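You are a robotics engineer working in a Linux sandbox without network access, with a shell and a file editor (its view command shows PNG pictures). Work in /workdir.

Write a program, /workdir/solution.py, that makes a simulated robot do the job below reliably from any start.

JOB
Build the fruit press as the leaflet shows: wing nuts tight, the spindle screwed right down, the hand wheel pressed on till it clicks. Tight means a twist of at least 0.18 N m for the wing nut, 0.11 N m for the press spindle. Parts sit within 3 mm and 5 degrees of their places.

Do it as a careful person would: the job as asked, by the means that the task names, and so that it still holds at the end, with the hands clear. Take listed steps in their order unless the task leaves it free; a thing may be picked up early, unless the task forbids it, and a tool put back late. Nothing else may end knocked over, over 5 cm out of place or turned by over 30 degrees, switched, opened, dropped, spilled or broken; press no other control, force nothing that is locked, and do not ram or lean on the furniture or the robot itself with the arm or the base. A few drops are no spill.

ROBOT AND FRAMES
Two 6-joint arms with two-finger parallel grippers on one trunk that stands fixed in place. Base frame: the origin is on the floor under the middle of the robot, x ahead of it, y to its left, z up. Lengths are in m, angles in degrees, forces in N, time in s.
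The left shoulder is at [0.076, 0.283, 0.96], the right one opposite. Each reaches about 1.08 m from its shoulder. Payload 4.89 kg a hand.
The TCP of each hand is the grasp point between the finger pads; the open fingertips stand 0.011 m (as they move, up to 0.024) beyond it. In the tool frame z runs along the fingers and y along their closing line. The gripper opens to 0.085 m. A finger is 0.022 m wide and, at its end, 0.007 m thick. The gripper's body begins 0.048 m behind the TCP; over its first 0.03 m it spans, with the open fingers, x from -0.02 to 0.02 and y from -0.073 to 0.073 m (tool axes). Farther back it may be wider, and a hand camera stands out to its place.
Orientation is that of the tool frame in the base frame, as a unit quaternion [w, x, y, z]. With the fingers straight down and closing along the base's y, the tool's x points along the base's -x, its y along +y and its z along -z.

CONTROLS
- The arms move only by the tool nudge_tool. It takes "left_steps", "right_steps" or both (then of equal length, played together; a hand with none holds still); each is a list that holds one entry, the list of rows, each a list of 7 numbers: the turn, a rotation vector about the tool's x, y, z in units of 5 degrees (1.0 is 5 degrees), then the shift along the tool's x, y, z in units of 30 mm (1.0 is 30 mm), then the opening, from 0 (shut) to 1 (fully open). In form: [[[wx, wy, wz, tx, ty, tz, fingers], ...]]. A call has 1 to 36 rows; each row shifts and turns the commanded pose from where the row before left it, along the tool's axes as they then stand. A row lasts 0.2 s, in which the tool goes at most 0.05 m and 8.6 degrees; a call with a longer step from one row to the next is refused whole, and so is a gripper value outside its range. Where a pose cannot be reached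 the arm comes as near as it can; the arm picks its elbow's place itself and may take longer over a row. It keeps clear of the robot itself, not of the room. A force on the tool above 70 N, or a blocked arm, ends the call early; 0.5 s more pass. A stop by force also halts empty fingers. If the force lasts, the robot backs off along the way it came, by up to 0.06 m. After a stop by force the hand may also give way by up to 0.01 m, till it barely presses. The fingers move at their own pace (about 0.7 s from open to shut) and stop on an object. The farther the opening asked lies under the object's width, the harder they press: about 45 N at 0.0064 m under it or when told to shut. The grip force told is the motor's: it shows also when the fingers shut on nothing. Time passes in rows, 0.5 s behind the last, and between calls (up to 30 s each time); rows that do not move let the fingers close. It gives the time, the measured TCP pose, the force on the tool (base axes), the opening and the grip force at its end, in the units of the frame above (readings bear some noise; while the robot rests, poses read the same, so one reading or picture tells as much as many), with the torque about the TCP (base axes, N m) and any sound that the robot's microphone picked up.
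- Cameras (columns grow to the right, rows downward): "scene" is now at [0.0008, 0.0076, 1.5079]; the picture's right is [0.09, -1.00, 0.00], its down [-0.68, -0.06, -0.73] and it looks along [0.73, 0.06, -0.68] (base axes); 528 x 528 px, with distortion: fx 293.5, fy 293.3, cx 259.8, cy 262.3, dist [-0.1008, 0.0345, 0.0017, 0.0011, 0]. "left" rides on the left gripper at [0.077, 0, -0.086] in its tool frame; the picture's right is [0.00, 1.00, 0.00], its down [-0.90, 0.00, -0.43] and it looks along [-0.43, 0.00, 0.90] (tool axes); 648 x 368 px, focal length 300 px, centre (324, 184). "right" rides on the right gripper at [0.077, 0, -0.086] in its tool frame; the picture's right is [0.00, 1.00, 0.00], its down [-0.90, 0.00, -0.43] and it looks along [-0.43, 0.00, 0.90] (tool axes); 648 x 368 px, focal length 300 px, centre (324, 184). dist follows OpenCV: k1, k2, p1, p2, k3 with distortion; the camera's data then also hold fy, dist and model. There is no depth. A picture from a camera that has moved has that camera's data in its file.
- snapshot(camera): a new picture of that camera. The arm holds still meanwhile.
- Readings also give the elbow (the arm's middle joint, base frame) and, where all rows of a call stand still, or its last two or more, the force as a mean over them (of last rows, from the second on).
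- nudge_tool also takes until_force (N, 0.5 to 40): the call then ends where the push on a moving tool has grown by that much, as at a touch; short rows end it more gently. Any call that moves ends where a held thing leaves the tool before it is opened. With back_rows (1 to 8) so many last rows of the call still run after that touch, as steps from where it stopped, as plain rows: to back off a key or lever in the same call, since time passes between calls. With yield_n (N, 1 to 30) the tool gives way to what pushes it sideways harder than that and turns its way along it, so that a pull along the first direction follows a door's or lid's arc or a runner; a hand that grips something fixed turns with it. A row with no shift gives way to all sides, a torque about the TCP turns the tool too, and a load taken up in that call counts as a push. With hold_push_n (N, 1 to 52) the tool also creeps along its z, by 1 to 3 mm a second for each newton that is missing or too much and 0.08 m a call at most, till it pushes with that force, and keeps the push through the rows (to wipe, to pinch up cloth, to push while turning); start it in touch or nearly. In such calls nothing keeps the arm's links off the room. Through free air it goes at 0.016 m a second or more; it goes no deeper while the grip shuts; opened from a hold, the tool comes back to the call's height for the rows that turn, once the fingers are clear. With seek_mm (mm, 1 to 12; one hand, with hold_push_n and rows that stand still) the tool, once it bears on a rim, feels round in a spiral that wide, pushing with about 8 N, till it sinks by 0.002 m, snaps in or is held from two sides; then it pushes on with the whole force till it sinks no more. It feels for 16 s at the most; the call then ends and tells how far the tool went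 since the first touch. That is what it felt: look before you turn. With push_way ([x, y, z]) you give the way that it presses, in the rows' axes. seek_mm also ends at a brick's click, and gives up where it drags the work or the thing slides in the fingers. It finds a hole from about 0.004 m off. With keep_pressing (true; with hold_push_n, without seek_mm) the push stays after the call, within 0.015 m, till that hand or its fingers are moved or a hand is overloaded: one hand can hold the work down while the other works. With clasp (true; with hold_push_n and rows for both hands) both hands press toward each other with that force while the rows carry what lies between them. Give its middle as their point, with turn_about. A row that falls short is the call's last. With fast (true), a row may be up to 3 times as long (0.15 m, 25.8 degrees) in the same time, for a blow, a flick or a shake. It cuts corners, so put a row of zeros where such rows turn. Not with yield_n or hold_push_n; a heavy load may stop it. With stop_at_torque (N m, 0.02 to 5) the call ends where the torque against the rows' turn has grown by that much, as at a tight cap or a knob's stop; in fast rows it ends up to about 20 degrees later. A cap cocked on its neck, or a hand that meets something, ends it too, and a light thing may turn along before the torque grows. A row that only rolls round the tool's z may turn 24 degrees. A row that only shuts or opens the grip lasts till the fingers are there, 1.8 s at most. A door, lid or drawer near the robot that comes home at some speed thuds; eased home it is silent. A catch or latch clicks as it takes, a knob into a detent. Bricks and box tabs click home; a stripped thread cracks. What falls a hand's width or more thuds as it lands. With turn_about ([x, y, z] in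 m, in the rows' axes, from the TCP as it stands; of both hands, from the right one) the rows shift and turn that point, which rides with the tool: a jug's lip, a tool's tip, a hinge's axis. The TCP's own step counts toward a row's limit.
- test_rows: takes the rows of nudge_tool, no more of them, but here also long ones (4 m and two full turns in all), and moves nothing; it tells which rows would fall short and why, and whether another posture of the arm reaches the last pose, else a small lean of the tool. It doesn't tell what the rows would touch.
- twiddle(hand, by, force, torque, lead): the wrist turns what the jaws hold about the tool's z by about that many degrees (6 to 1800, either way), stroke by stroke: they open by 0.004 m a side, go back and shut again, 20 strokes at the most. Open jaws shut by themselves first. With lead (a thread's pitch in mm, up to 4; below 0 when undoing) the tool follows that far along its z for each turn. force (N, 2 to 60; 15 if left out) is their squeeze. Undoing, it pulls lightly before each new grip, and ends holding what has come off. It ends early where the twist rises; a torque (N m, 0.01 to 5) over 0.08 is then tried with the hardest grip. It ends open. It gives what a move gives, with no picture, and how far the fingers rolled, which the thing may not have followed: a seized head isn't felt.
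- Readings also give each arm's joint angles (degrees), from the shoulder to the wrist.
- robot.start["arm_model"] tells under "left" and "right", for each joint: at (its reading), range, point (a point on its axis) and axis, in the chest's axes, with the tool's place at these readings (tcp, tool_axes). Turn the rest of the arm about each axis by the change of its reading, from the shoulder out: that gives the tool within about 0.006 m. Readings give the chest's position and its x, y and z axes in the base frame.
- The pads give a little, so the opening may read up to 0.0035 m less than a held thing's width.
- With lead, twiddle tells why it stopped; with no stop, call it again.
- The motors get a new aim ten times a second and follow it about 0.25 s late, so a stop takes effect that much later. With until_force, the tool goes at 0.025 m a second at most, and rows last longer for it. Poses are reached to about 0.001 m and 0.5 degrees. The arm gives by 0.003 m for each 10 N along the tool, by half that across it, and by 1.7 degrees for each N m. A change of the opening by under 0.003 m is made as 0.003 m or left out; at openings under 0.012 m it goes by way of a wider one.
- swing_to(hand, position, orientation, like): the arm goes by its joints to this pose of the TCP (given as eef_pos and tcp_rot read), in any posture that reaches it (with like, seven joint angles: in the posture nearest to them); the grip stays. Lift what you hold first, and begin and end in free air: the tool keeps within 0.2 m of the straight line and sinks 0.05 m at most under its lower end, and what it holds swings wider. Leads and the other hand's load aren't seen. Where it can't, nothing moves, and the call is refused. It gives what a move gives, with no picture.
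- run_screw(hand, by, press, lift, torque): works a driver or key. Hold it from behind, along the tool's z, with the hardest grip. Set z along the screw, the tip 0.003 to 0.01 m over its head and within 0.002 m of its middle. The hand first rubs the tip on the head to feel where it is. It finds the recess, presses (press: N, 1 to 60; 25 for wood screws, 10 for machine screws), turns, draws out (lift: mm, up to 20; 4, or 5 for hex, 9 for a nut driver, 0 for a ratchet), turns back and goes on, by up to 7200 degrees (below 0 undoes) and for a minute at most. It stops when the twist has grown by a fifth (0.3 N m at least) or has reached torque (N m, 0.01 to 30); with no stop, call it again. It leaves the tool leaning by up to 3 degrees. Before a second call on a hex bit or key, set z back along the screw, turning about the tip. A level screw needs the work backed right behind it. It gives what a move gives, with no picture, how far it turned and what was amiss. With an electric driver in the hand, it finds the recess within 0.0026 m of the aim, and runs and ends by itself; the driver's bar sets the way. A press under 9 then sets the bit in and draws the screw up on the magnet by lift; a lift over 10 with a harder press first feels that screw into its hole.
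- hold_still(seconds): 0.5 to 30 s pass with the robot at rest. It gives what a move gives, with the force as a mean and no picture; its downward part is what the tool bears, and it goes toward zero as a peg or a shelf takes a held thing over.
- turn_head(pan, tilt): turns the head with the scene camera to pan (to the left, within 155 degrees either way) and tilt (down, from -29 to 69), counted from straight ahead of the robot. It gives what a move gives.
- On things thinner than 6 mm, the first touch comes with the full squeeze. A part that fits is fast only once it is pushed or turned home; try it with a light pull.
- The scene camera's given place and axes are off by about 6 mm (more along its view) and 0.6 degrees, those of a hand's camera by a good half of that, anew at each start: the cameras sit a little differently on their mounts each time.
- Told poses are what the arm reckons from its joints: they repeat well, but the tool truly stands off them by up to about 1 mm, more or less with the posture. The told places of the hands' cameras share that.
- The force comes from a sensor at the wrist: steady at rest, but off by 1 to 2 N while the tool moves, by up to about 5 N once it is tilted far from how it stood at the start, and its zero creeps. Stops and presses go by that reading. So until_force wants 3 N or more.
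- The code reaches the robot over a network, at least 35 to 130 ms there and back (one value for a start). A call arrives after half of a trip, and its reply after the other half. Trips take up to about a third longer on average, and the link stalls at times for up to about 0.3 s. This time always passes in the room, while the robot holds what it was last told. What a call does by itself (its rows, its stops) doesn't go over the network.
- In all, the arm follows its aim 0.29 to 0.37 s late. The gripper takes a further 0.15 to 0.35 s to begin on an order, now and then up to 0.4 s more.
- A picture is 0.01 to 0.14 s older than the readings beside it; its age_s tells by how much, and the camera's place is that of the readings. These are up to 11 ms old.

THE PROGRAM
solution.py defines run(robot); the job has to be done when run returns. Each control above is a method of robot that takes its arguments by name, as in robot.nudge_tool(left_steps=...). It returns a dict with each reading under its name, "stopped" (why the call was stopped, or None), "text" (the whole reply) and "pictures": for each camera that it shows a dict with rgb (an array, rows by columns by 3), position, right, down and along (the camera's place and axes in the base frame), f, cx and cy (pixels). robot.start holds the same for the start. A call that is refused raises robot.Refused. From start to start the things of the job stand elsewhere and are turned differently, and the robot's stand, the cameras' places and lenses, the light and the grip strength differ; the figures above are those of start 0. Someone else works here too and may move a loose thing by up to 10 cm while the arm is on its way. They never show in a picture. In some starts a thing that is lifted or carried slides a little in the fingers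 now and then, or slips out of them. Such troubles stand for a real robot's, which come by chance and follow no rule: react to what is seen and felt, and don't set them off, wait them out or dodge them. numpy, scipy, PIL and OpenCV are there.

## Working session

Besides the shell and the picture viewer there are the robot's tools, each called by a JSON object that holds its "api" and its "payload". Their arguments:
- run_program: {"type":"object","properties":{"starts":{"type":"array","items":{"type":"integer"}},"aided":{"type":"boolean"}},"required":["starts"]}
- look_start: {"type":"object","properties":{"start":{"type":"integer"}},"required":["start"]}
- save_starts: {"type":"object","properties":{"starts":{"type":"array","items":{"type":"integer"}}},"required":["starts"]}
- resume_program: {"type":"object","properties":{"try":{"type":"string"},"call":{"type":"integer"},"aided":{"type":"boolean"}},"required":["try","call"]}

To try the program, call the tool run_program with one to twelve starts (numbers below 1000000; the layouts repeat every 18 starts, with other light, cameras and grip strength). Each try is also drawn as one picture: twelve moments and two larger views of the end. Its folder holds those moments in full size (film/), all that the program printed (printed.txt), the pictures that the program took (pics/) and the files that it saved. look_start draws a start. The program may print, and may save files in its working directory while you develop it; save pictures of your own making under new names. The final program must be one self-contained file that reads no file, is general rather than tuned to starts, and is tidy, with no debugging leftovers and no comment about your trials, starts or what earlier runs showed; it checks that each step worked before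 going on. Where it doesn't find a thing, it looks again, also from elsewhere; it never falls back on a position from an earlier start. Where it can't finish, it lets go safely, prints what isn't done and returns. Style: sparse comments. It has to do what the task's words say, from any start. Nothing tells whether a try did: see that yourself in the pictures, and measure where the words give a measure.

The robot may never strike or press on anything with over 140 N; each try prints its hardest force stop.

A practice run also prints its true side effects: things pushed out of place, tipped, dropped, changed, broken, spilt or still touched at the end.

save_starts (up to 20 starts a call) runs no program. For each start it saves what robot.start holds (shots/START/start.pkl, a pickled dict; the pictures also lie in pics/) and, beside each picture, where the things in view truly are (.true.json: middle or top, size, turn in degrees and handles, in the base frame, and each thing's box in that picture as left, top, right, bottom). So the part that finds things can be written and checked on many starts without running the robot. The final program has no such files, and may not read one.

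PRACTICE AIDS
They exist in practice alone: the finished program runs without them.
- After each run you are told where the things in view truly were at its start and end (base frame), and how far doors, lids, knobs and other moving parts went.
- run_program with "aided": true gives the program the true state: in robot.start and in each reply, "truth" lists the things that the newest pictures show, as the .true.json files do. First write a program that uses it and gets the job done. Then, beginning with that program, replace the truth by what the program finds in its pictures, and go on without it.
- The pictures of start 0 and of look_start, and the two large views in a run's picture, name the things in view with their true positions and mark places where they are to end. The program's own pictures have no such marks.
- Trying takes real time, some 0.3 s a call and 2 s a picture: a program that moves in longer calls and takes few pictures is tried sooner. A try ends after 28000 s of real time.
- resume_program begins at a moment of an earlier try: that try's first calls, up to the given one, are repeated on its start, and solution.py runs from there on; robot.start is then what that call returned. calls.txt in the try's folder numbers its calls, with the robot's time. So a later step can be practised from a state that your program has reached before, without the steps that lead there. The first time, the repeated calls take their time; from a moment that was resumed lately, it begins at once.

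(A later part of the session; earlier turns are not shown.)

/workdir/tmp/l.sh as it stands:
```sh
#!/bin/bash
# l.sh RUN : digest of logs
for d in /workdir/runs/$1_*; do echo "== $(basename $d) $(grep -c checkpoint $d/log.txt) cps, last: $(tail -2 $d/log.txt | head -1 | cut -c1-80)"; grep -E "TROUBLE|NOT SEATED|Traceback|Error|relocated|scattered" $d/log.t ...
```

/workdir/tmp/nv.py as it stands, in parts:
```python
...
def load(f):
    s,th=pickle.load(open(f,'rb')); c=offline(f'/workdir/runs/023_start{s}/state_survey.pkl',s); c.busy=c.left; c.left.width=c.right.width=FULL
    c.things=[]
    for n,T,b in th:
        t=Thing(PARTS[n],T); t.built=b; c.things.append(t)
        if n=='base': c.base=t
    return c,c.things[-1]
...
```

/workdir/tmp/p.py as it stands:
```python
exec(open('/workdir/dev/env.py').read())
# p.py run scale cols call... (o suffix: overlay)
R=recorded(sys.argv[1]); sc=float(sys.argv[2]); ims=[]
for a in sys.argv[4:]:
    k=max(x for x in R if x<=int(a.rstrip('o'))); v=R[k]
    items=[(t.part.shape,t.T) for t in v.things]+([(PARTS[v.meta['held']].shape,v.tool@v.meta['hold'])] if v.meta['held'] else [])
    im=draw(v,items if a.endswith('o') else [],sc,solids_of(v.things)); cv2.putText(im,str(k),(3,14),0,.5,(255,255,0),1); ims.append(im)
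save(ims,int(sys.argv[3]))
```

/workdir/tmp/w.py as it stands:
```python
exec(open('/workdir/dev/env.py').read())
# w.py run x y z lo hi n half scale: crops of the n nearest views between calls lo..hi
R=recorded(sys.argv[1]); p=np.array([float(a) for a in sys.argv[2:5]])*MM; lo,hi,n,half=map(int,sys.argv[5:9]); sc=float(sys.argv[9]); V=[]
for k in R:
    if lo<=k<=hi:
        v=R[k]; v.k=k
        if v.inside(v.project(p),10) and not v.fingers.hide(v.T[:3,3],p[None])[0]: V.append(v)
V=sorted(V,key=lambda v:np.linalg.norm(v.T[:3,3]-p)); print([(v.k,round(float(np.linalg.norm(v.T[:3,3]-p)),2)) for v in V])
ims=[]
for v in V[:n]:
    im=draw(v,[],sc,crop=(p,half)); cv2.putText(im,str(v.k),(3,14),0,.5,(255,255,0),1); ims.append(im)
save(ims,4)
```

{"api": "run_program", "payload": {"starts": [6,9,10,11,12,13,14,15,16,17], "aided": true}}

```text
start 6: the program ran to its end; ended at 2193 s after 904 calls; force stops 0; side effects: none; picture: runs/026_start6/film.png
truly, at the start (base frame, m): press base middle [0.828, 0.112, 0.834], turned -89.0 degrees; oak stave middle [0.745, 0.531, 0.797], turned -90.0 degrees; oak stave middle [0.745, 0.478, 0.797], turned -90.0 degrees; oak stave middle [0.671, 0.551, 0.787], turned 141.0 degrees; oak stave middle [1.011, 0.355, 0.787], turned -42.0 degrees; oak stave middle [0.972, 0.243, 0.787], turned -8.0 degrees; oak stave middle [0.834, 0.596, 0.787], turned -145.0 degrees; oak stave middle [0.658, 0.413, 0.787], turned -94.0 degrees; oak stave middle [0.81, 0.425, 0.797], turned -90.0 degrees; oak stave middle [0.675, 0.356, 0.787], turned -40.0 degrees; oak stave middle [1.014, 0.142, 0.787], turned -91.0 degrees; pulp strainer middle [0.759, -0.103, 0.785], turned -90.0 degrees; top hoop middle [0.908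, 0.47, 0.76], turned -90.0 degrees; pressing plate middle [0.738, -0.267, 0.787], turned 32.0 degrees; crossbar middle [0.944, -0.173, 0.776], turned -90.0 degrees; spacer tube middle [0.875, 0.335, 0.802], turned -90.0 degrees
truly, at the end (base frame, m): press base middle [0.828, 0.111, 0.834], turned -89.0 degrees; oak stave middle [0.822, 0.052, 0.825], turned 163.0 degrees; oak stave middle [0.789, 0.147, 0.825], turned -125.0 degrees; oak stave middle [0.791, 0.074, 0.825], turned -54.0 degrees; oak stave middle [0.82, 0.17, 0.825], turned -162.0 degrees; oak stave middle [0.89, 0.148, 0.825], turned 127.0 degrees; oak stave middle [0.902, 0.112, 0.825], turned -90.0 degrees; oak stave middle [0.891, 0.076, 0.825], turned 54.0 degrees; oak stave middle [0.778, 0.111, 0.825], turned -89.0 degrees; pulp strainer middle [0.84, 0.111, 0.813], turned -91.0 degrees; top hoop middle [0.84, 0.111, 0.869], turned -119.0 degrees; pressing plate middle [0.842, 0.113, 0.851], turned -13.0 degrees; crossbar middle [0.84, 0.112, 0.911], turned -89.0 degrees; spacer tube middle [0.842, 0.003, 0.844], turned 46.0 degrees; spacer tube middle [0.839, 0.22, 0.844], turned -89.0 degrees; wing nut middle [0.841, 0.004, 0.925], turned 0.0 degrees
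The press is built.

start 9: the program ran to its end; ended at 2102 s after 877 calls; force stops 0; side effects: none; picture: runs/026_start9/film.png
truly, at the start (base frame, m): press base middle [0.829, 0.114, 0.834], turned -92.0 degrees; oak stave middle [0.745, 0.531, 0.797], turned -90.0 degrees; oak stave middle [0.745, 0.478, 0.797], turned -90.0 degrees; oak stave middle [0.675, 0.552, 0.787], turned 41.0 degrees; oak stave middle [0.674, 0.073, 0.787], turned -28.0 degrees; oak stave middle [0.682, 0.342, 0.787], turned -85.0 degrees; oak stave middle [0.764, 0.576, 0.787], turned 167.0 degrees; oak stave middle [0.71, 0.597, 0.787], turned 164.0 degrees; oak stave middle [0.81, 0.425, 0.797], turned -90.0 degrees; oak stave middle [0.863, 0.276, 0.787], turned 149.0 degrees; oak stave middle [0.712, 0.347, 0.797], turned 85.0 degrees; pulp strainer middle [0.681, -0.135, 0.785], turned -175.0 degrees; top hoop middle [0.908, 0.47, 0.76], turned -90.0 degrees; pressing plate middle [0.731, -0.274, 0.787], turned -90.0 degrees; crossbar middle [0.917, -0.2, 0.776], turned -90.0 degrees; spacer tube middle [0.875, 0.335, 0.802], turned -90.0 degrees
truly, at the end (base frame, m): press base middle [0.829, 0.114, 0.834], turned -92.0 degrees; oak stave middle [0.858, 0.054, 0.825], turned -164.0 degrees; oak stave middle [0.82, 0.055, 0.825], turned -20.0 degrees; oak stave middle [0.903, 0.111, 0.825], turned -92.0 degrees; oak stave middle [0.793, 0.152, 0.825], turned 52.0 degrees; oak stave middle [0.89, 0.075, 0.825], turned -129.0 degrees; oak stave middle [0.779, 0.116, 0.825], turned -92.0 degrees; oak stave middle [0.79, 0.079, 0.825], turned -56.0 degrees; pulp strainer middle [0.841, 0.114, 0.813], turned -161.0 degrees; top hoop middle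 [0.841, 0.113, 0.869], turned -125.0 degrees; pressing plate middle [0.842, 0.113, 0.851], turned -138.0 degrees; crossbar middle [0.842, 0.114, 0.911], turned -92.0 degrees; spacer tube middle [0.837, 0.005, 0.844], turned 43.0 degrees; spacer tube middle [0.845, 0.222, 0.844], turned -93.0 degrees; wing nut middle [0.808, -0.042, 0.749], turned 9.0 degrees; wing nut middle [0.837, 0.005, 0.925], turned -114.0 degrees
Stopped: no way to grip the wing nut was found.
Not done: wing nut, spindle, hand wheel

start 10: the program ran to its end; ended at 1075 s after 447 calls; force stops 0; side effects: wj hoop is still touched; picture: runs/026_start10/film.png
truly, at the start (base frame, m): press base middle [0.824, 0.181, 0.834], turned -92.0 degrees; oak stave middle [0.767, 0.576, 0.797], turned -87.0 degrees; oak stave middle [0.769, 0.523, 0.797], turned -87.0 degrees; oak stave middle [0.675, 0.579, 0.787], turned 59.0 degrees; oak stave middle [0.948, 0.335, 0.754], turned -23.0 degrees; oak stave middle [1.003, 0.274, 0.787], turned -69.0 degrees; oak stave middle [0.787, 0.668, 0.787], turned 47.0 degrees; oak stave middle [0.69, 0.493, 0.787], turned 27.0 degrees; oak stave middle [0.836, 0.473, 0.797], turned -87.0 degrees; oak stave middle [0.672, 0.259, 0.787], turned 162.0 degrees; oak stave middle [1.007, 0.351, 0.797], turned -52.0 degrees; pulp strainer middle [0.723, -0.041, 0.785], turned -98.0 degrees; top hoop middle [0.932, 0.522, 0.76], turned -87.0 degrees; pressing plate middle [0.703, -0.176, 0.787], turned 13.0 degrees; crossbar middle [0.941, -0.124, 0.776], turned -91.0 degrees; spacer tube middle [0.905, 0.386, 0.802], turned -87.0 degrees
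truly, at the end (base frame, m): press base middle [0.825, 0.194, 0.834], turned -71.0 degrees; oak stave middle [0.777, 0.216, 0.825], turned -107.0 degrees; oak stave middle [0.895, 0.218, 0.825], turned 109.0 degrees; oak stave middle [0.896, 0.18, 0.825], turned 73.0 degrees; oak stave middle [0.837, 0.136, 0.825], turned 1.0 degrees; oak stave middle [0.801, 0.147, 0.825], turned 145.0 degrees; oak stave middle [0.778, 0.178, 0.825], turned -71.0 degrees; oak stave middle [0.799, 0.247, 0.825], turned 37.0 degrees; oak stave middle [0.872, 0.249, 0.825], turned 145.0 degrees; oak stave middle [0.836, 0.26, 0.825], turned -179.0 degrees; oak stave middle [0.874, 0.148, 0.825], turned 37.0 degrees; pulp strainer middle [0.837, 0.199, 0.813], turned -51.0 degrees; top hoop middle [0.822, 0.257, 1.162], turned 122.0 degrees; pressing plate middle [0.836, 0.198, 0.851], turned 43.0 degrees; crossbar middle [0.941, -0.124, 0.776], turned -91.0 degrees; spacer tube middle [0.905, 0.386, 0.802], turned -87.0 degrees
Stopped: there is no free place for the hoop.
Stopped: there is no free place for the hoop.
Not done: hoop, spacer tube, spacer tube, crossbar, wing nut, wing nut, spindle, hand wheel

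start 11: the program ran to its end; ended at 1611 s after 660 calls; force stops 0; side effects: none; picture: runs/026_start11/film.png
truly, at the start (base frame, m): press base middle [0.76, 0.12, 0.834], turned -90.0 degrees; oak stave middle [0.718, 0.522, 0.797], turned -91.0 degrees; oak stave middle [0.718, 0.469, 0.797], turned -91.0 degrees; oak stave middle [0.717, 0.416, 0.797], turned -91.0 degrees; oak stave middle [0.621, 0.136, 0.787], turned 34.0 degrees; oak stave middle [0.624, 0.214, 0.787], turned 13.0 degrees; oak stave middle [0.684, 0.605, 0.787], turned 62.0 degrees; oak stave middle [0.628, 0.395, 0.787], turned -21.0 degrees; oak stave middle [0.782, 0.415, 0.797], turned -91.0 degrees; oak stave middle [0.686, 0.329, 0.797], turned 107.0 degrees; oak stave middle [0.868, 0.285, 0.797], turned 41.0 degrees; pulp strainer middle [0.697, -0.136, 0.785], turned -82.0 degrees; top hoop middle [0.881, 0.459, 0.76], turned -91.0 degrees; pressing plate middle [0.673, -0.277, 0.787], turned -7.0 degrees; crossbar middle [0.89, -0.178, 0.776], turned -82.0 degrees; spacer tube middle [0.846, 0.325, 0.802], turned -91.0 degrees
truly, at the end (base frame, m): press base middle [0.76, 0.12, 0.834], turned -90.0 degrees; oak stave middle [0.723, 0.157, 0.825], turned -126.0 degrees; oak stave middle [0.723, 0.083, 0.825], turned 126.0 degrees; oak stave middle [0.754, 0.061, 0.825], turned 161.0 degrees; oak stave middle [0.823, 0.084, 0.825], turned 54.0 degrees; oak stave middle [0.823, 0.156, 0.825], turned -54.0 degrees; oak stave middle [0.711, 0.12, 0.825], turned -90.0 degrees; oak stave middle [0.754, 0.179, 0.825], turned 18.0 degrees; oak stave middle [0.792, 0.179, 0.825], turned 162.0 degrees; oak stave middle [0.835, 0.12, 0.825],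 turned -90.0 degrees; pulp strainer middle [0.772, 0.119, 0.813], turned -82.0 degrees; top hoop middle [0.773, 0.119, 0.869], turned -121.0 degrees; pressing plate middle [0.773, 0.121, 0.851], turned -127.0 degrees; crossbar middle [0.773, 0.12, 0.911], turned -90.0 degrees; spacer tube middle [0.773, 0.013, 0.844], turned -105.0 degrees; spacer tube middle [0.774, 0.228, 0.844], turned -90.0 degrees
Stopped: no wing nut was found.
Not done: wing nut, spindle, hand wheel

start 12: the program ran to its end; ended at 1919 s after 786 calls; force stops 0; side effects: none; picture: runs/026_start12/film.png
truly, at the start (base frame, m): press base middle [0.771, 0.128, 0.834], turned -87.0 degrees; oak stave middle [0.695, 0.531, 0.797], turned -90.0 degrees; oak stave middle [0.695, 0.478, 0.797], turned -90.0 degrees; oak stave middle [0.801, 0.584, 0.787], turned 20.0 degrees; oak stave middle [0.971, 0.328, 0.787], turned -133.0 degrees; oak stave middle [0.637, 0.316, 0.787], turned 139.0 degrees; oak stave middle [0.745, 0.622, 0.787], turned 157.0 degrees; oak stave middle [0.73, 0.58, 0.787], turned 72.0 degrees; oak stave middle [0.76, 0.425, 0.797], turned -90.0 degrees; oak stave middle [0.627, 0.176, 0.787], turned 111.0 degrees; oak stave middle [0.955, 0.196, 0.787], turned 101.0 degrees; pulp strainer middle [0.682, -0.134, 0.785], turned -90.0 degrees; top hoop middle [0.858, 0.47, 0.76], turned -90.0 degrees; pressing plate middle [0.645, -0.32, 0.787], turned -50.0 degrees; crossbar middle [0.867, -0.204, 0.776], turned -90.0 degrees; spacer tube middle [0.825, 0.335, 0.802], turned -90.0 degrees
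truly, at the end (base frame, m): press base middle [0.771, 0.128, 0.834], turned -87.0 degrees; oak stave middle [0.761, 0.187, 0.825], turned 21.0 degrees; oak stave middle [0.731, 0.162, 0.825], turned 57.0 degrees; oak stave middle [0.836, 0.095, 0.825], turned -123.0 degrees; oak stave middle [0.735, 0.09, 0.825], turned 129.0 degrees; oak stave middle [0.767, 0.069, 0.825], turned -15.0 degrees; oak stave middle [0.832, 0.167, 0.825], turned 128.0 degrees; oak stave middle [0.845, 0.131, 0.825], turned 92.0 degrees; oak stave middle [0.721, 0.126, 0.825], turned -88.0 degrees; pulp strainer middle [0.783, 0.128, 0.813], turned -72.0 degrees; top hoop middle [0.784, 0.129, 0.869], turned -117.0 degrees; pressing plate middle [0.785, 0.129, 0.851], turned 178.0 degrees; crossbar middle [0.784, 0.13, 0.911], turned -87.0 degrees; spacer tube middle [0.789, 0.021, 0.844], turned -102.0 degrees; spacer tube middle [0.778, 0.237, 0.844], turned -87.0 degrees; wing nut middle [0.778, 0.236, 0.925], turned 161.0 degrees
The press is built.

start 13: the program ran to its end; ended at 2013 s after 828 calls; force stops 0; side effects: none; picture: runs/026_start13/film.png
truly, at the start (base frame, m): press base middle [0.821, 0.086, 0.834], turned -85.0 degrees; oak stave middle [0.745, 0.481, 0.797], turned -90.0 degrees; oak stave middle [0.745, 0.428, 0.797], turned -90.0 degrees; oak stave middle [0.819, 0.546, 0.787], turned -122.0 degrees; oak stave middle [0.839, 0.312, 0.797], turned -104.0 degrees; oak stave middle [0.678, 0.189, 0.787], turned -94.0 degrees; oak stave middle [0.688, 0.373, 0.787], turned -47.0 degrees; oak stave middle [0.67, 0.535, 0.787], turned -121.0 degrees; oak stave middle [0.81, 0.375, 0.797], turned -90.0 degrees; oak stave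 middle [1.031, 0.123, 0.787], turned 29.0 degrees; oak stave middle [0.895, 0.316, 0.797], turned -11.0 degrees; pulp strainer middle [0.696, -0.196, 0.785], turned 88.0 degrees; top hoop middle [0.908, 0.42, 0.76], turned -90.0 degrees; pressing plate middle [0.725, -0.396, 0.784], turned -97.0 degrees; crossbar middle [0.929, -0.237, 0.776], turned -89.0 degrees; spacer tube middle [0.875, 0.285, 0.802], turned -90.0 degrees
truly, at the end (base frame, m): press base middle [0.82, 0.086, 0.834], turned -85.0 degrees; oak stave middle [0.819, 0.027, 0.825], turned 167.0 degrees; oak stave middle [0.809, 0.145, 0.825], turned -157.0 degrees; oak stave middle [0.894, 0.093, 0.825], turned -85.0 degrees; oak stave middle [0.886, 0.056, 0.825], turned -121.0 degrees; oak stave middle [0.786, 0.047, 0.825], turned 131.0 degrees; oak stave middle [0.88, 0.128, 0.825], turned 131.0 degrees; oak stave middle [0.771, 0.082, 0.825], turned 95.0 degrees; oak stave middle [0.78, 0.119, 0.825], turned 59.0 degrees; pulp strainer middle [0.832, 0.087, 0.813], turned 109.0 degrees; top hoop middle [0.833, 0.087, 0.869], turned -116.0 degrees; pressing plate middle [0.832, 0.086, 0.851], turned 13.0 degrees; crossbar middle [0.832, 0.088, 0.911], turned -85.0 degrees; spacer tube middle [0.842, -0.019, 0.844], turned -18.0 degrees; spacer tube middle [0.823, 0.196, 0.844], turned -103.0 degrees; wing nut middle [0.842, -0.02, 0.925], turned 180.0 degrees
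The press is built.

start 14: the program ran to its end; ended at 2047 s after 810 calls; force stops 0; side effects: none; picture: runs/026_start14/film.png
truly, at the start (base frame, m): press base middle [0.81, 0.17, 0.834], turned -90.0 degrees; oak stave middle [0.756, 0.576, 0.797], turned -90.0 degrees; oak stave middle [0.756, 0.524, 0.797], turned -90.0 degrees; oak stave middle [0.81, 0.673, 0.787], turned 22.0 degrees; oak stave middle [0.686, 0.332, 0.787], turned 175.0 degrees; oak stave middle [0.671, 0.415, 0.787], turned -151.0 degrees; oak stave middle [0.714, 0.578, 0.752], turned 7.0 degrees; oak stave middle [0.887, 0.62, 0.787], turned -175.0 degrees; oak stave middle [0.821, 0.47, 0.797], turned -90.0 degrees; oak stave middle [1.046, 0.409, 0.762], turned 91.0 degrees; oak stave middle [0.67, 0.238, 0.787], turned -179.0 degrees; pulp strainer middle [0.749, -0.082, 0.785], turned -94.0 degrees; top hoop middle [0.919, 0.514, 0.76], turned -90.0 degrees; pressing plate middle [0.709, -0.324, 0.782], turned 38.0 degrees; crossbar middle [0.928, -0.166, 0.776], turned -94.0 degrees; spacer tube middle [0.885, 0.38, 0.802], turned -90.0 degrees
truly, at the end (base frame, m): press base middle [0.81, 0.17, 0.834], turned -89.0 degrees; oak stave middle [0.804, 0.111, 0.825], turned 163.0 degrees; oak stave middle [0.841, 0.229, 0.825], turned 162.0 degrees; oak stave middle [0.772, 0.133, 0.825], turned -54.0 degrees; oak stave middle [0.873, 0.134, 0.825], turned -126.0 degrees; oak stave middle [0.842, 0.111, 0.825], turned -162.0 degrees; oak stave middle [0.76, 0.169, 0.825], turned 91.0 degrees; oak stave middle [0.802, 0.228, 0.825], turned -161.0 degrees; oak stave middle [0.872, 0.206, 0.825], turned 127.0 degrees; oak stave middle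 [0.771, 0.205, 0.825], turned 55.0 degrees; pulp strainer middle [0.822, 0.17, 0.813], turned -93.0 degrees; top hoop middle [0.823, 0.17, 0.869], turned -105.0 degrees; pressing plate middle [0.822, 0.17, 0.851], turned -20.0 degrees; crossbar middle [0.823, 0.17, 0.911], turned -90.0 degrees; spacer tube middle [0.823, 0.062, 0.844], turned -105.0 degrees; spacer tube middle [0.821, 0.277, 0.844], turned -90.0 degrees
The press is built.

start 15: the program ran to its end; ended at 2102 s after 825 calls; force stops 0; side effects: none; picture: runs/026_start15/film.png
truly, at the start (base frame, m): press base middle [0.808, 0.114, 0.834], turned -77.0 degrees; oak stave middle [0.745, 0.531, 0.797], turned -90.0 degrees; oak stave middle [0.745, 0.478, 0.797], turned -90.0 degrees; oak stave middle [0.714, 0.394, 0.797], turned -19.0 degrees; oak stave middle [0.679, 0.329, 0.787], turned -49.0 degrees; oak stave middle [0.917, 0.302, 0.797], turned -177.0 degrees; oak stave middle [0.858, 0.579, 0.787], turned 137.0 degrees; oak stave middle [0.688, 0.502, 0.787], turned 122.0 degrees; oak stave middle [0.81, 0.425, 0.797], turned -90.0 degrees; oak stave middle [1.013, 0.181, 0.787], turned -87.0 degrees; oak stave middle [1.025, 0.359, 0.787], turned 93.0 degrees; pulp strainer middle [0.75, -0.125, 0.785], turned -93.0 degrees; top hoop middle [0.908, 0.47, 0.76], turned -90.0 degrees; pressing plate middle [0.704, -0.347, 0.784], turned 71.0 degrees; crossbar middle [0.931, -0.206, 0.776], turned -93.0 degrees; spacer tube middle [0.875, 0.335, 0.802], turned -90.0 degrees
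truly, at the end (base frame, m): press base middle [0.808, 0.114, 0.834], turned -77.0 degrees; oak stave middle [0.789, 0.17, 0.825], turned -149.0 degrees; oak stave middle [0.88, 0.13, 0.825], turned 103.0 degrees; oak stave middle [0.779, 0.07, 0.825], turned 139.0 degrees; oak stave middle [0.814, 0.055, 0.825], turned 175.0 degrees; oak stave middle [0.861, 0.163, 0.825], turned 139.0 degrees; oak stave middle [0.763, 0.141, 0.825], turned -113.0 degrees; oak stave middle [0.76, 0.102, 0.825], turned 103.0 degrees; pulp strainer middle [0.82, 0.116, 0.813], turned -81.0 degrees; top hoop middle [0.821, 0.117, 0.869], turned -107.0 degrees; pressing plate middle [0.819, 0.116, 0.851], turned 174.0 degrees; crossbar middle [0.82, 0.116, 0.911], turned -77.0 degrees; spacer tube middle [0.844, 0.01, 0.844], turned 43.0 degrees; spacer tube middle [0.796, 0.221, 0.844], turned -92.0 degrees; wing nut middle [0.844, 0.011, 0.925], turned 53.0 degrees; wing nut middle [0.796, 0.222, 0.925], turned -80.0 degrees
The press is built.

start 16: the program ran to its end; ended at 2102 s after 867 calls; force stops 0; side effects: none; picture: runs/026_start16/film.png
truly, at the start (base frame, m): press base middle [0.774, 0.177, 0.834], turned -90.0 degrees; oak stave middle [0.745, 0.581, 0.797], turned -90.0 degrees; oak stave middle [0.745, 0.528, 0.797], turned -90.0 degrees; oak stave middle [0.675, 0.571, 0.787], turned 95.0 degrees; oak stave middle [1.001, 0.298, 0.787], turned -101.0 degrees; oak stave middle [0.971, 0.301, 0.787], turned 99.0 degrees; oak stave middle [0.72, 0.529, 0.797], turned 89.0 degrees; oak stave middle [0.795, 0.62, 0.787], turned -176.0 degrees; oak stave middle [0.81, 0.475, 0.797], turned -90.0 degrees; oak stave middle [0.86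, 0.293, 0.745], turned -141.0 degrees; oak stave middle [0.981, 0.42, 0.797], turned -2.0 degrees; pulp strainer middle [0.691, -0.081, 0.785], turned 48.0 degrees; top hoop middle [0.908, 0.52, 0.76], turned -90.0 degrees; pressing plate middle [0.729, -0.235, 0.787], turned 6.0 degrees; crossbar middle [0.936, -0.143, 0.776], turned -82.0 degrees; spacer tube middle [0.875, 0.385, 0.802], turned -90.0 degrees
truly, at the end (base frame, m): press base middle [0.774, 0.177, 0.834], turned -90.0 degrees; oak stave middle [0.836, 0.141, 0.825], turned -126.0 degrees; oak stave middle [0.736, 0.14, 0.825], turned -54.0 degrees; oak stave middle [0.837, 0.213, 0.825], turned -54.0 degrees; oak stave middle [0.767, 0.236, 0.825], turned -162.0 degrees; oak stave middle [0.767, 0.118, 0.825], turned -18.0 degrees; oak stave middle [0.736, 0.213, 0.825], turned 54.0 degrees; oak stave middle [0.848, 0.177, 0.825], turned 91.0 degrees; oak stave middle [0.724, 0.176, 0.825], turned -90.0 degrees; oak stave middle [0.805, 0.235, 0.826], turned -18.0 degrees; pulp strainer middle [0.787, 0.176, 0.813], turned 49.0 degrees; top hoop middle [0.786, 0.177, 0.869], turned -120.0 degrees; pressing plate middle [0.787, 0.177, 0.851], turned -130.0 degrees; crossbar middle [0.787, 0.177, 0.911], turned -90.0 degrees; spacer tube middle [0.786, 0.068, 0.844], turned -121.0 degrees; spacer tube middle [0.785, 0.285, 0.844], turned -111.0 degrees
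Stopped: no wing nut was found.
Not done: wing nut, spindle, hand wheel

start 17: the program ran to its end; ended at 1841 s after 741 calls; force stops 0; side effects: none; picture: runs/026_start17/film.png
truly, at the start (base frame, m): press base middle [0.759, 0.063, 0.834], turned -93.0 degrees; oak stave middle [0.695, 0.481, 0.797], turned -90.0 degrees; oak stave middle [0.695, 0.428, 0.797], turned -90.0 degrees; oak stave middle [0.676, 0.548, 0.787], turned -103.0 degrees; oak stave middle [0.869, 0.174, 0.745], turned 21.0 degrees; oak stave middle [0.957, 0.229, 0.787], turned -19.0 degrees; oak stave middle [0.615, 0.381, 0.787], turned -104.0 degrees; oak stave middle [0.626, 0.526, 0.787], turned -89.0 degrees; oak stave middle [0.76, 0.375, 0.797], turned -90.0 degrees; oak stave middle [0.76, 0.248, 0.797], turned 91.0 degrees; oak stave middle [0.946, 0.126, 0.787], turned 94.0 degrees; pulp strainer middle [0.648, -0.162, 0.785], turned -166.0 degrees; top hoop middle [0.858, 0.42, 0.76], turned -90.0 degrees; pressing plate middle [0.646, -0.294, 0.787], turned -174.0 degrees; crossbar middle [0.878, -0.245, 0.776], turned -95.0 degrees; spacer tube middle [0.825, 0.285, 0.802], turned -90.0 degrees
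truly, at the end (base frame, m): press base middle [0.759, 0.063, 0.834], turned -93.0 degrees; oak stave middle [0.756, 0.122, 0.825], turned -165.0 degrees; oak stave middle [0.709, 0.066, 0.825], turned 87.0 degrees; oak stave middle [0.719, 0.028, 0.825], turned 123.0 degrees; oak stave middle [0.823, 0.095, 0.825], turned 123.0 degrees; oak stave middle [0.749, 0.004, 0.825], turned 159.0 degrees; oak stave middle [0.82, 0.023, 0.825], turned -129.0 degrees; oak stave middle [0.833, 0.058, 0.825], turned 87.0 degrees; oak stave middle [0.724, 0.101, 0.825], turned 51.0 degrees; pulp strainer middle [0.771, 0.062, 0.813], turned -156.0 degrees; top hoop middle [0.771, 0.061, 0.869], turned -123.0 degrees; pressing plate middle [0.77, 0.062, 0.851], turned -147.0 degrees; crossbar middle [0.772, 0.061, 0.911], turned -93.0 degrees; spacer tube middle [0.766, -0.045, 0.844], turned -109.0 degrees; spacer tube middle [0.777, 0.17, 0.844], turned -93.0 degrees; wing nut middle [0.777, 0.17, 0.925], turned -23.0 degrees
The press is built.
```

```bash
cd /workdir; tmp/l.sh 026 170 10
```

```text
== 026_start10 13 cps, last: 1072 #446 TROUBLE Mishap('there is no free place for the hoop')
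504 #205 TROUBLE BaseMoved('the base is not where it was')
528 #218 relocated [ 6.19 10.58 -0.6 ] [0.03 0.02 7.9 ] 0.49775981216126036
1036 #430 TROUBLE BaseMoved('the base is not where it was')
1061 #443 relocated [-16.76   5.3   -0.73] [ -0.06   0.14 -22.61] 0.4700743915036919
1061 #443 TROUBLE Mishap('there is no free place for the hoop')
1066 #444 TROUBLE Mishap('there is no free place for the hoop')
1069 #445 TROUBLE Mishap('there is no free place for the hoop')
1072 #446 TROUBLE Mishap('there is no free place for the hoop')
== 026_start11 18 cps, last: 1559 #645    trim left [-0.41  0.01  1.39] [-0.34 -0.24 -0.05]
== 026_start12 21 cps, last: 1919 #786    trim left [ 0.2  1.3 -0.3] [-0.17 -0.28 -0.2 ]
411 #160   scattered 0.40 0.45 [ 0.36 -0.17 -0.01] [-0.02 -0.08  1.39]
415 #162   scattered 0.41 0.48 [ 0.57 -0.43 -0.09] [-0.25 -0.18  0.34]
672 #270   scattered 0.45 0.54 [-0.25  0.45 -0.04] [ 0.04 -0.06  2.3 ]
721 #290   scattered 0.41 0.51 [0.27 0.67 0.01] [0.27 0.02 3.13]
1785 #725   scattered 0.43 0.47 [0.02 0.07 0.14] [0.56 0.05 6.9 ]
1785 #725 TROUBLE Mishap('the hand wheel is not where it was')
== 026_start13 21 cps, last: 2013 #828    trim left [1.1 0.4 0.4] [-0.08 -0.14 -0.08]
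984 #399 TROUBLE Slipped('the hoop slipped')
1882 #770 TROUBLE Mishap('the hand wheel slipped')
== 026_start14 21 cps, last: 2047 #810    trim left [ 0.7 -0.9  0. ] [ 0.05 -0.22 -0.08]
== 026_start15 21 cps, last: 2102 #825    trim left [2.1 0.7 0.6] [ 0.25 -0.06 -0.2 ]
359 #134   scattered 0.41 0.53 [ 1.38  0.47 -0.  ] [ 0.26 -0.54  2.4 ]
1420 #577 TROUBLE Mishap('the fingers met something on their way to the wing nut')
1489 #608 TROUBLE Mishap('the fingers met something on their way to the wing nut')
== 026_start16 18 cps, last: 2075 #864    trim left [0.97 0.18 1.84] [-0.15  0.07  0.23]
341 #122   scattered 0.57 0.69 [-0.6   0.34  0.05] [-0.29  0.17 -2.44]
777 #313 TROUBLE Mishap('the stave slipped')
1297 #532 NOT SEATED hoop
== 026_start17 21 cps, last: 1833 #739   TRUE base [0.1 0.5 0.2] | pulp strainer [-0.5 -0.3 73. ] t0 | pressi
413 #159   scattered 0.43 0.50 [-0.23 -0.16  0.05] [-0.21 -0.06  0.58]
417 #161   scattered 0.43 0.52 [ 0.61  0.33 -0.11] [ 0.15 -0.29 -1.25]
== 026_start6 21 cps, last: 2192 #904    trim left [ 1.1  1.3 -1.1] [-0.28  0.17 -0.45]
300 #123 TROUBLE Mishap('the strainer did not go in')
471 #199   scattered 0.43 0.54 [-1.04  0.35 -0.  ] [-0.03 -0.06  3.5 ]
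1428 #612   scattered 0.32 0.40 [-0.08  0.01  0.03] [-0.01  0.01  0.75]
1428 #612 TROUBLE Mishap('the wing nut is not where it was')
1729 #755 TROUBLE Mishap('the spindle slipped')
== 026_start9 18 cps, last: 2102 #877    trim left [-1.6 -0.3 -1.1] [-0.14  0.08  0.03]
374 #147   scattered 0.48 0.57 [ 0.35  0.67 -0.02] [ 0.6  -0.13  0.25]
685 #278   scattered 0.49 0.61 [0.24 1.73 0.05] [0.9  0.18 1.6 ]
779 #322   scattered 0.41 0.49 [-0.81 -0.29 -0.05] [0.01 0.13 0.64]
926 #389 TROUBLE Mishap('the stave did not go in')
1479 #639 TROUBLE Mishap('no way to grip the wing nut was found')
1604 #691 TROUBLE Mishap('no way to grip the wing nut was found')
1722 #736 TROUBLE Mishap('no way to grip the wing nut was found')
1851 #782 TROUBLE Mishap('no way to grip the wing nut was found')
1991 #836 TROUBLE Mishap('no way to grip the wing nut was found')
```

```bash
cd /workdir; awk '($1>=470 && $1<=560) || $1>=985' runs/026_start10/log.txt | grep -v "trim" | cut -c1-230
```

```text
472 #193   base 0.45 0.45 n515 [ 0.22 -0.26  0.  ] [ 0.   -0.   -0.02] [ 0.23 -0.23  0.  ] [-0.   -0.   -1.08]
472 #193   locate stave 0.71 0.71 | 0.78 0.78 n72 [0.01 0.01 0.08] [-0.01  0.02 -0.68] [-0.01 -0.15 -0.33] [ 0.01  0.03 -0.78] true-est [-0.6 -0.7 -1.2] tilt 0 vs 0.0
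472 #193 checkpoint 5 --------------------
472 #193 plan stave  left 0.06 w10 [767.3 576.4 850.7] y-88.3 t0.3 -> [789.1 215.3 879.2] y-125.5 t0.0
478 #195   refit stave 0.57 0.58 | 0.63 0.69 [0.29 0.07 0.  ] [-0.01  0.01  0.01] [0.08 0.23 0.01] [-0.21 -0.3   2.26]
478 #195   newest 0.57 n97 true-est [-0.3 -1.5 -0.7] tilt 0 vs 0.3
482 #197   refit stave 0.54 0.57 | 0.68 0.68 [-0.3  -0.13 -0.02] [ 0.   -0.01  0.02] [-0.83 -0.16 -0.  ] [-0.37  0.05  1.74]
482 #197   newest 0.60 n117 true-est [-0.  -1.4 -0.7] tilt 0 vs 0.3
489 #200   shut 10.1 [ 0.2 -0.2  0.1] [ 0.    0.01 -0.01] [-0.4  -0.03  0.98] [0.19 0.29 0.24]
493 #201   lifted 10.1 False [ 0.9  0.8 -0.7] [-0.13  0.14 -0.02]
493 #202   hold 0.50 | 0.64 0.64 0.64 n108 [ 0.17 -0.01 -0.01] [0.09 0.34 0.02] true-est [-0.7 -1.3  0.1] tilt 0 vs 0.6
504 #205   hold 0.70 | 0.84 0.82 0.84 n112 [ 0.27 -0.23 -0.15] [0.13 0.2  0.16] true-est [-0.4 -0.7 -0.5] tilt 1 vs 0.4
504 #205   base 0.09 0.09 n646 [-0.1   0.58 -0.  ] [-0.    0.   -0.02] [-0.62  2.11 -0.  ] [ 0.    0.   -0.84]
504 #205 TROUBLE BaseMoved('the base is not where it was')
528 #218 relocated [ 6.19 10.58 -0.6 ] [0.03 0.02 7.9 ] 0.49775981216126036
539 #221   hold 0.65 | 0.81 0.81 0.81 n107 [-0.56  0.32  0.34] [-0.14 -0.31 -0.04] true-est [-1.   0.  -0.4] tilt 1 vs 0.7
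543 #223   bring [-0.36  0.06 -0.47] [ 0.26  0.19 -0.07]
546 #224    resync left [ 0.57 -0.16  6.86] [-0.26 -0.19  0.07] stopped in row 9 (left hand): the force on the tool changed by as much as was asked; the comman [-1.  -0.8  1.6]
546 #224   sink 5 3 True [-1.  -0.8  1.6] [ 0.16 -0.15  0.02] z 0.3
549 #226 plan stave  left 0.03 w10 [722.4 84.8 840.3] y150.0 t0.0 -> [790.9 218.6 879.0] y-117.6 t0.0
552 #228   refit stave 0.48 0.53 | 0.57 0.59 [0.27 0.22 0.01] [-0.02  0.04  0.02] [ 0.15  0.28 -0.02] [-0.15  0.31  0.94]
552 #228   newest 0.52 n97 true-est [-0.7 -0.1 -0.3] tilt 0 vs 0.0
555 #230   refit stave 0.47 0.49 | 0.58 0.59 [0.19 0.28 0.01] [-0.05  0.08  0.06] [-0.07  0.21 -0.01] [-0.2   0.33  0.78]
555 #230   newest 0.50 n117 true-est [-0.9 -0.4 -0.3] tilt 0 vs 0.1
986 #407    resync left [0.1  0.09 8.76] [ 0.02 -0.01 -0.16] stopped in row 6 (left hand): the force on the tool changed by as much as was asked; the comman [-1.4 -0.1  0.7]
986 #407   sink 39 4 True [-1.4 -0.1  0.7] [ 0.02 -0.23  0.05] z 75.2
990 #410   base 0.45 0.49 n320 [-0.03 -0.29  0.  ] [-0.    0.    0.12] [-0.03 -0.3   0.  ] [-0.   -0.    1.18]
990 #410   locate plate 0.42 0.56 | 0.56 0.64 n156 [-0.27  0.51 -0.45] [ 0.11  0.02 -0.  ] [-2.76  2.46 28.68] [-0.69 -2.28 89.98] true-est [-0.8 -0.1 -0.1] tilt 0 vs 0.0
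1007 #418   base 0.31 0.31 n1672 [ 0.23 -0.07 -0.03] [0.   0.   0.23] [ 0.24 -0.07 -0.02] [0.   0.   1.35]
1007 #418   locate plate 0.45 0.45 | 0.63 0.64 n781 [-0.58  0.61 -0.27] [-0.07  0.46 -0.  ] [0.1  0.73 0.23] [-0.03 -0.07 90.  ] true-est [-1.1 -0.  -0.1] tilt 0 vs 0.0
1007 #418 checkpoint 12 --------------------
1007 #418   TRUE base [-0.6 -0.7 -0.1] | pulp strainer [-0.4  1.7 73. ] t0 | pressing plate [ -0.4   0.7 111. ] t0
1007 #418 plan hoop  left 0.51 w17 [915.3 588.3 787.2] y-165.0 t0.2 -> [851.0 260.5 903.5] y-177.5 t0.0
1013 #420   refit hoop 0.80 0.80 | 0.90 0.90 [-0.21 -0.17  0.07] [-0.03 -0.07 -0.  ] [-0.23 -0.18  0.06] [-0.02 -0.23 -0.07]
1013 #420   newest 0.80 n320 true-est [-0.6 -1.1  0.4] tilt 0 vs 0.3
1017 #422   refit hoop 0.74 0.75 | 0.86 0.86 [-0.11 -0.01  0.03] [ 0.02 -0.06 -0.  ] [-0.1  -0.01  0.03] [ 0.13 -0.15 -0.01]
1017 #422   newest 0.70 n297 true-est [-0.5 -1.1  0.3] tilt 0 vs 0.3
1024 #425   shut 16.9 [ 0.   0.3 -0.3] [ 0.03 -0.09  0.02] [ 0.87 -0.38  0.32] [-0.09  0.12 -0.07]
1028 #426   lifted 16.9 False [-0.4  0.2 -2.7] [ 0.07 -0.03 -0.01]
1028 #427   hold 0.72 | 0.84 0.84 0.84 n240 [-0.04 -0.02 -0.28] [ 0.27  0.16 -0.01] true-est [-0.7 -0.9  0. ] tilt 0 vs 0.1
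1036 #430   hold 0.60 | 0.79 0.79 0.79 n242 [-0.37  0.09  0.73] [-0.12 -0.06 -0.17] true-est [-0.5 -0.8  0.1] tilt 1 vs 0.2
1036 #430   base 0.10 0.12 n274 [0.91 0.39 0.  ] [-0.    0.    0.01] [ 1.68  0.58 -0.  ] [-0.    0.    0.65]
1036 #430 TROUBLE BaseMoved('the base is not where it was')
1061 #443 relocated [-16.76   5.3   -0.73] [ -0.06   0.14 -22.61] 0.4700743915036919
1061 #443 TROUBLE Mishap('there is no free place for the hoop')
1066 #444 TROUBLE Mishap('there is no free place for the hoop')
1069 #445 TROUBLE Mishap('there is no free place for the hoop')
1072 #446 TROUBLE Mishap('there is no free place for the hoop')
1075 #447 cpu 52.2144703
```

```bash
cd /workdir; for s in 11 16 9; do echo == $s; grep -E "wing nut" runs/026_start$s/log.txt | grep -E "found|confirm|plan" | cut -c1-170 | head -24; done; python - <<'EOF'
import json,glob
for s in (9,11,16):
    for f in glob.glob(f'/workdir/shots/{s}/pics/*.true.json'):
        d=json.load(open(f)); d=d if isinstance(d,list) else d.get('things',d)
        print(s,f[-22:],[(t['centre'],t.get('tilt')) for t in d if 'nut' in t['name']])
EOF
```

```text
== 11
110 #45   found 0 wing nut [778.6 -93.3 749.4] y98.7 t0.4 0.58
1008 #418 plan wing nut  right 0.45 w18 [778.8 -93.4 778.8] y-81.3 t0.4 -> [772.9 12.7 951.7] y-164.9 t0.0
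== 16
105 #45   found 0 wing nut [869.7 -50.8 750.2] y97.4 t0.5 0.52
105 #45   found 0 wing nut [805.0 -15.3 744.1] y142.9 t27.4 0.45
149 #55   confirm wing nut [796.3 -11.2 768.1] y-24.0 t72.7 0.30 no truth
851 #347   found 1 wing nut [1142.7 344.7 781.3] y-104.1 t89.7 0.29
873 #355   confirm wing nut [1129.3 334.4 777.8] y-145.6 t87.9 0.26 no truth
873 #355   found 2 wing nut [1128.0 341.4 778.4] y73.5 t74.7 0.28
898 #363   confirm wing nut [1126.7 343.6 782.6] y89.1 t68.8 0.31 no truth
1481 #614 plan wing nut  right 0.52 w18 [869.5 -50.9 779.6] y97.4 t0.5 -> [785.7 68.6 951.9] y-150.1 t0.0
1858 #782   found 1 wing nut [1142.7 344.8 781.2] y-103.4 t89.1 0.28
1884 #790   confirm wing nut [1107.8 325.7 781.7] y162.3 t83.1 0.27 no truth
== 9
176 #69   found 0 wing nut [857.8 -121.1 750.5] y85.5 t0.7 0.43
192 #77   confirm wing nut [857.7 -121.7 750.4] y86.5 t0.7 0.50 no truth
192 #77   found 1 wing nut [811.1 -52.6 749.6] y-171.8 t88.3 0.41
231 #86   confirm wing nut [809.9 -53.2 744.4] y-172.4 t89.9 0.56 no truth
1260 #527 plan wing nut  right 0.68 w18 [857.7 -118.0 779.5] y-93.6 t9.6 -> [837.6 1.1 951.3] y88.0 t10.1
1479 #639 TROUBLE Mishap('no way to grip the wing nut was found')
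1565 #681   found 1 wing nut [810.3 -52.0 748.2] y-169.9 t88.7 0.42
1604 #691   confirm wing nut [810.0 -53.4 748.4] y-171.3 t88.3 0.58 no truth
1604 #691 TROUBLE Mishap('no way to grip the wing nut was found')
1685 #727   found 1 wing nut [810.5 -52.0 747.9] y-171.3 t89.3 0.37
1722 #736   confirm wing nut [810.2 -53.4 748.6] y-171.0 t87.8 0.61 no truth
1722 #736 TROUBLE Mishap('no way to grip the wing nut was found')
1808 #772   found 1 wing nut [810.3 -52.6 748.4] y-173.0 t89.8 0.37
1851 #782   confirm wing nut [810.0 -53.4 748.6] y-171.1 t88.1 0.59 no truth
1851 #782 TROUBLE Mishap('no way to grip the wing nut was found')
1951 #826   found 1 wing nut [810.4 -51.8 748.2] y-170.0 t88.8 0.40
1991 #836   confirm wing nut [810.2 -53.5 748.8] y-171.2 t87.4 0.59 no truth
1991 #836 TROUBLE Mishap('no way to grip the wing nut was found')
2050 #864   found 1 wing nut [810.0 -52.1 747.5] y-172.4 t87.8 0.39
2093 #875   confirm wing nut [810.1 -53.4 748.8] y-171.0 t88.5 0.58 no truth
9 cs/000_scene.true.json []
9 cs/000_right.true.json []
9 ics/000_left.true.json []
11 cs/000_scene.true.json []
11 cs/000_right.true.json []
11 ics/000_left.true.json []
16 cs/000_scene.true.json []
16 cs/000_right.true.json []
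16 ics/000_left.true.json []
```

```bash
cd /workdir; python tmp/w.py 026_start16 803 -14 750 0 60 8 45 4.5; cp tmp/a.png tmp/b.png; python tmp/w.py 026_start9 809 -46 750 600 700 4 60 3.4; python - <<'EOF'
import cv2,numpy as np
a=cv2.imread('/workdir/tmp/b.png');b=cv2.imread('/workdir/tmp/a.png');w=min(a.shape[1],b.shape[1]);cv2.imwrite('/workdir/tmp/a.png',np.vstack([a[:,:w],b[:,:w]]))
EOF
```

```text
[(53, 0.34), (55, 0.34), (43, 0.34), (49, 0.34), (51, 0.34), (12, 0.34), (25, 0.35), (35, 0.37), (16, 0.38), (33, 0.38), (23, 0.39), (37, 0.39), (8, 0.39), (57, 0.4), (21, 0.41), (19, 0.41), (41, 0.42), (6, 0.42), (39, 0.47), (59, 0.48), (4, 0.48)]
[(677, 0.25), (685, 0.26), (691, 0.27), (681, 0.28), (687, 0.28), (637, 0.28), (679, 0.29), (665, 0.3), (655, 0.3), (643, 0.3), (615, 0.31), (609, 0.31), (603, 0.31), (627, 0.31), (621, 0.31), (651, 0.32), (639, 0.32), (689, 0.33), (667, 0.35), (653, 0.36), (657, 0.37), (669, 0.37), (659, 0.49), (661, 0.49)]
```

View /workdir/tmp/a.png

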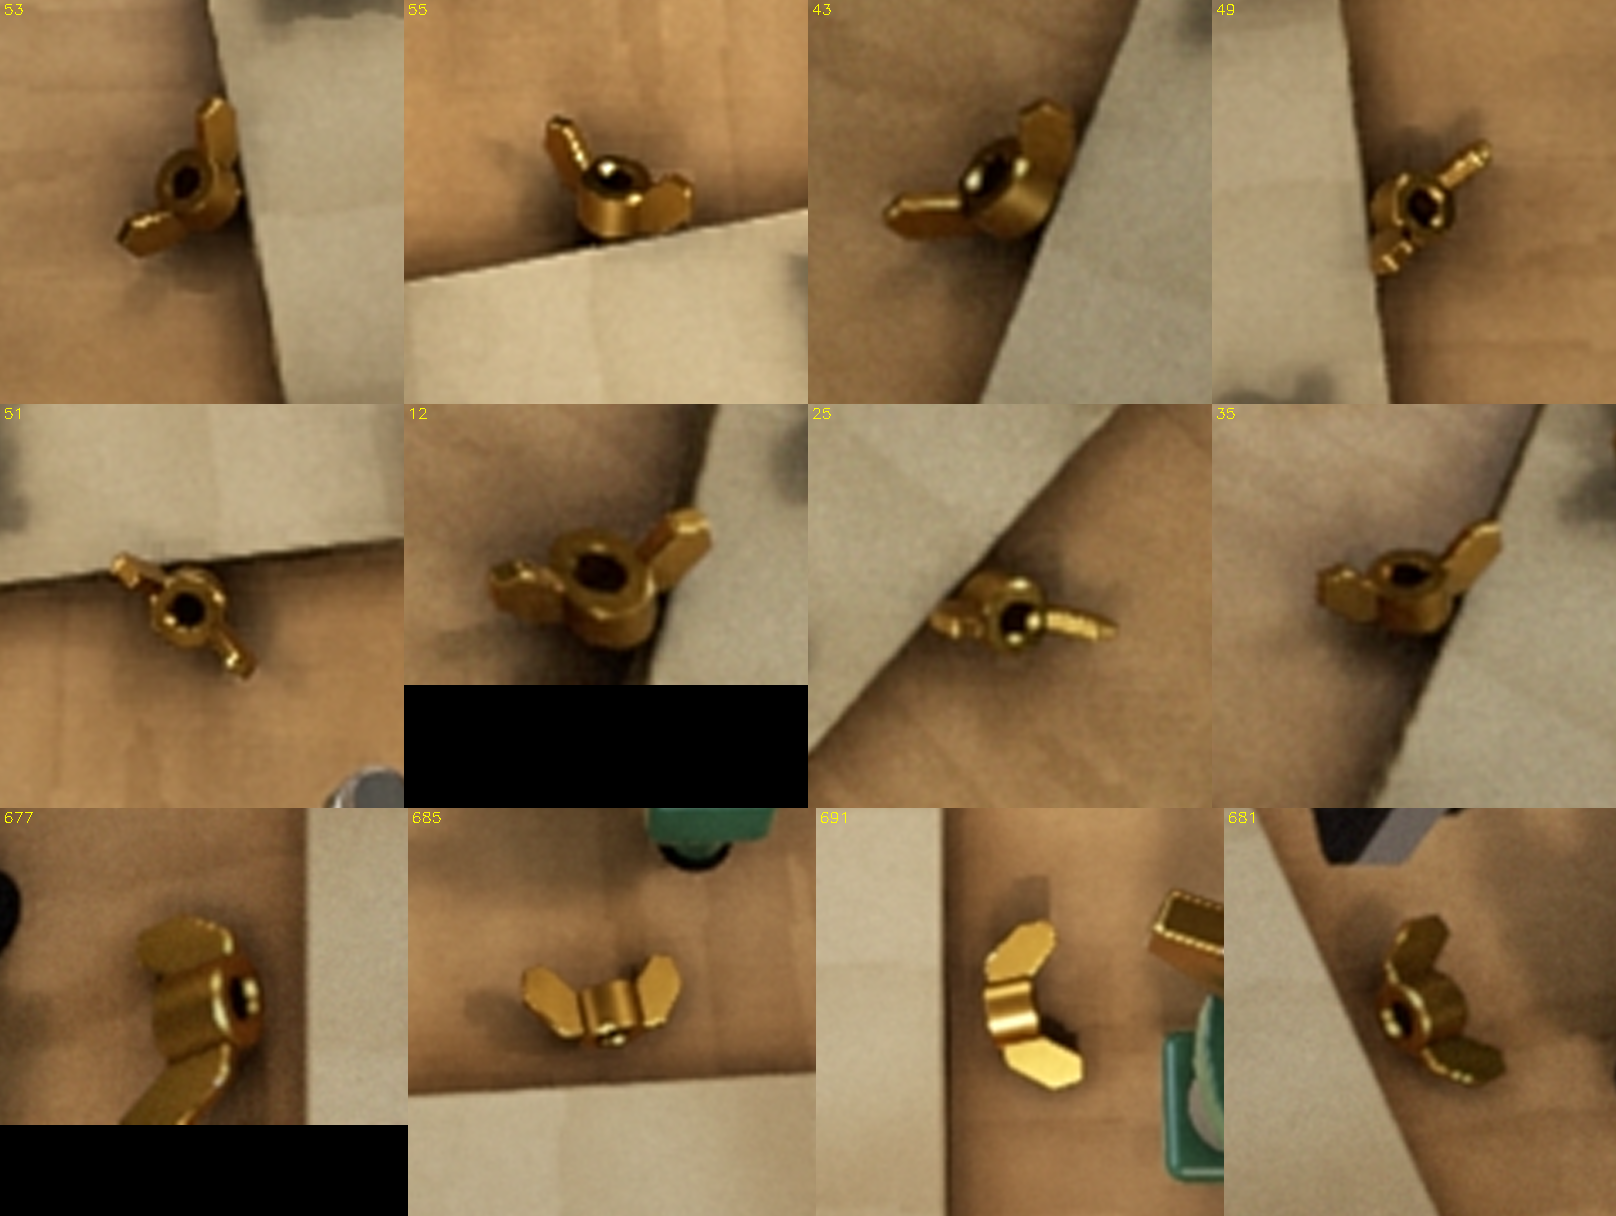

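```bash
cd /workdir; grep -nE "found|confirm" runs/026_start11/log.txt | awk -F: '$1<30 || $1>330' | cut -c1-120 | head -40; python tmp/p.py 026_start11 0.8 3 23 25 27 29 31 33 35 37 43
```

```text
11:110 #45   found 0 table [953.0 121.6 739.0] y-0.0 t0.3 0.56
12:110 #45   found 0 tray [781.2 -193.7 738.9] y8.3 t0.2 0.49
13:110 #45   found 0 crossbar [890.1 -177.7 761.6] y8.4 t0.0 0.71
14:110 #45   found 0 strainer [696.5 -135.1 750.0] y-0.0 t0.2 0.66
15:110 #45   found 0 plate [672.8 -276.3 750.1] y0.0 t0.6 0.56
16:110 #45   found 0 hand wheel [826.6 -262.8 750.2] y0.0 t0.7 0.65
17:110 #45   found 0 spindle [813.4 -168.9 749.7] y0.0 t0.4 0.54
18:110 #45   found 0 wing nut [778.6 -93.3 749.4] y98.7 t0.4 0.58
26:228 #81   found 0 rack [821.4 415.0 739.7] y-0.8 t0.1 0.56
27:228 #81   found 0 leaflet [1043.8 412.6 739.3] y-2.8 t0.5 0.58
28:228 #81   found 0 hoop [880.1 458.8 749.6] y-0.0 t0.3 0.67
29:228 #81   found 0 spacer tube [845.2 324.9 749.4] y-0.0 t0.2 0.52
```

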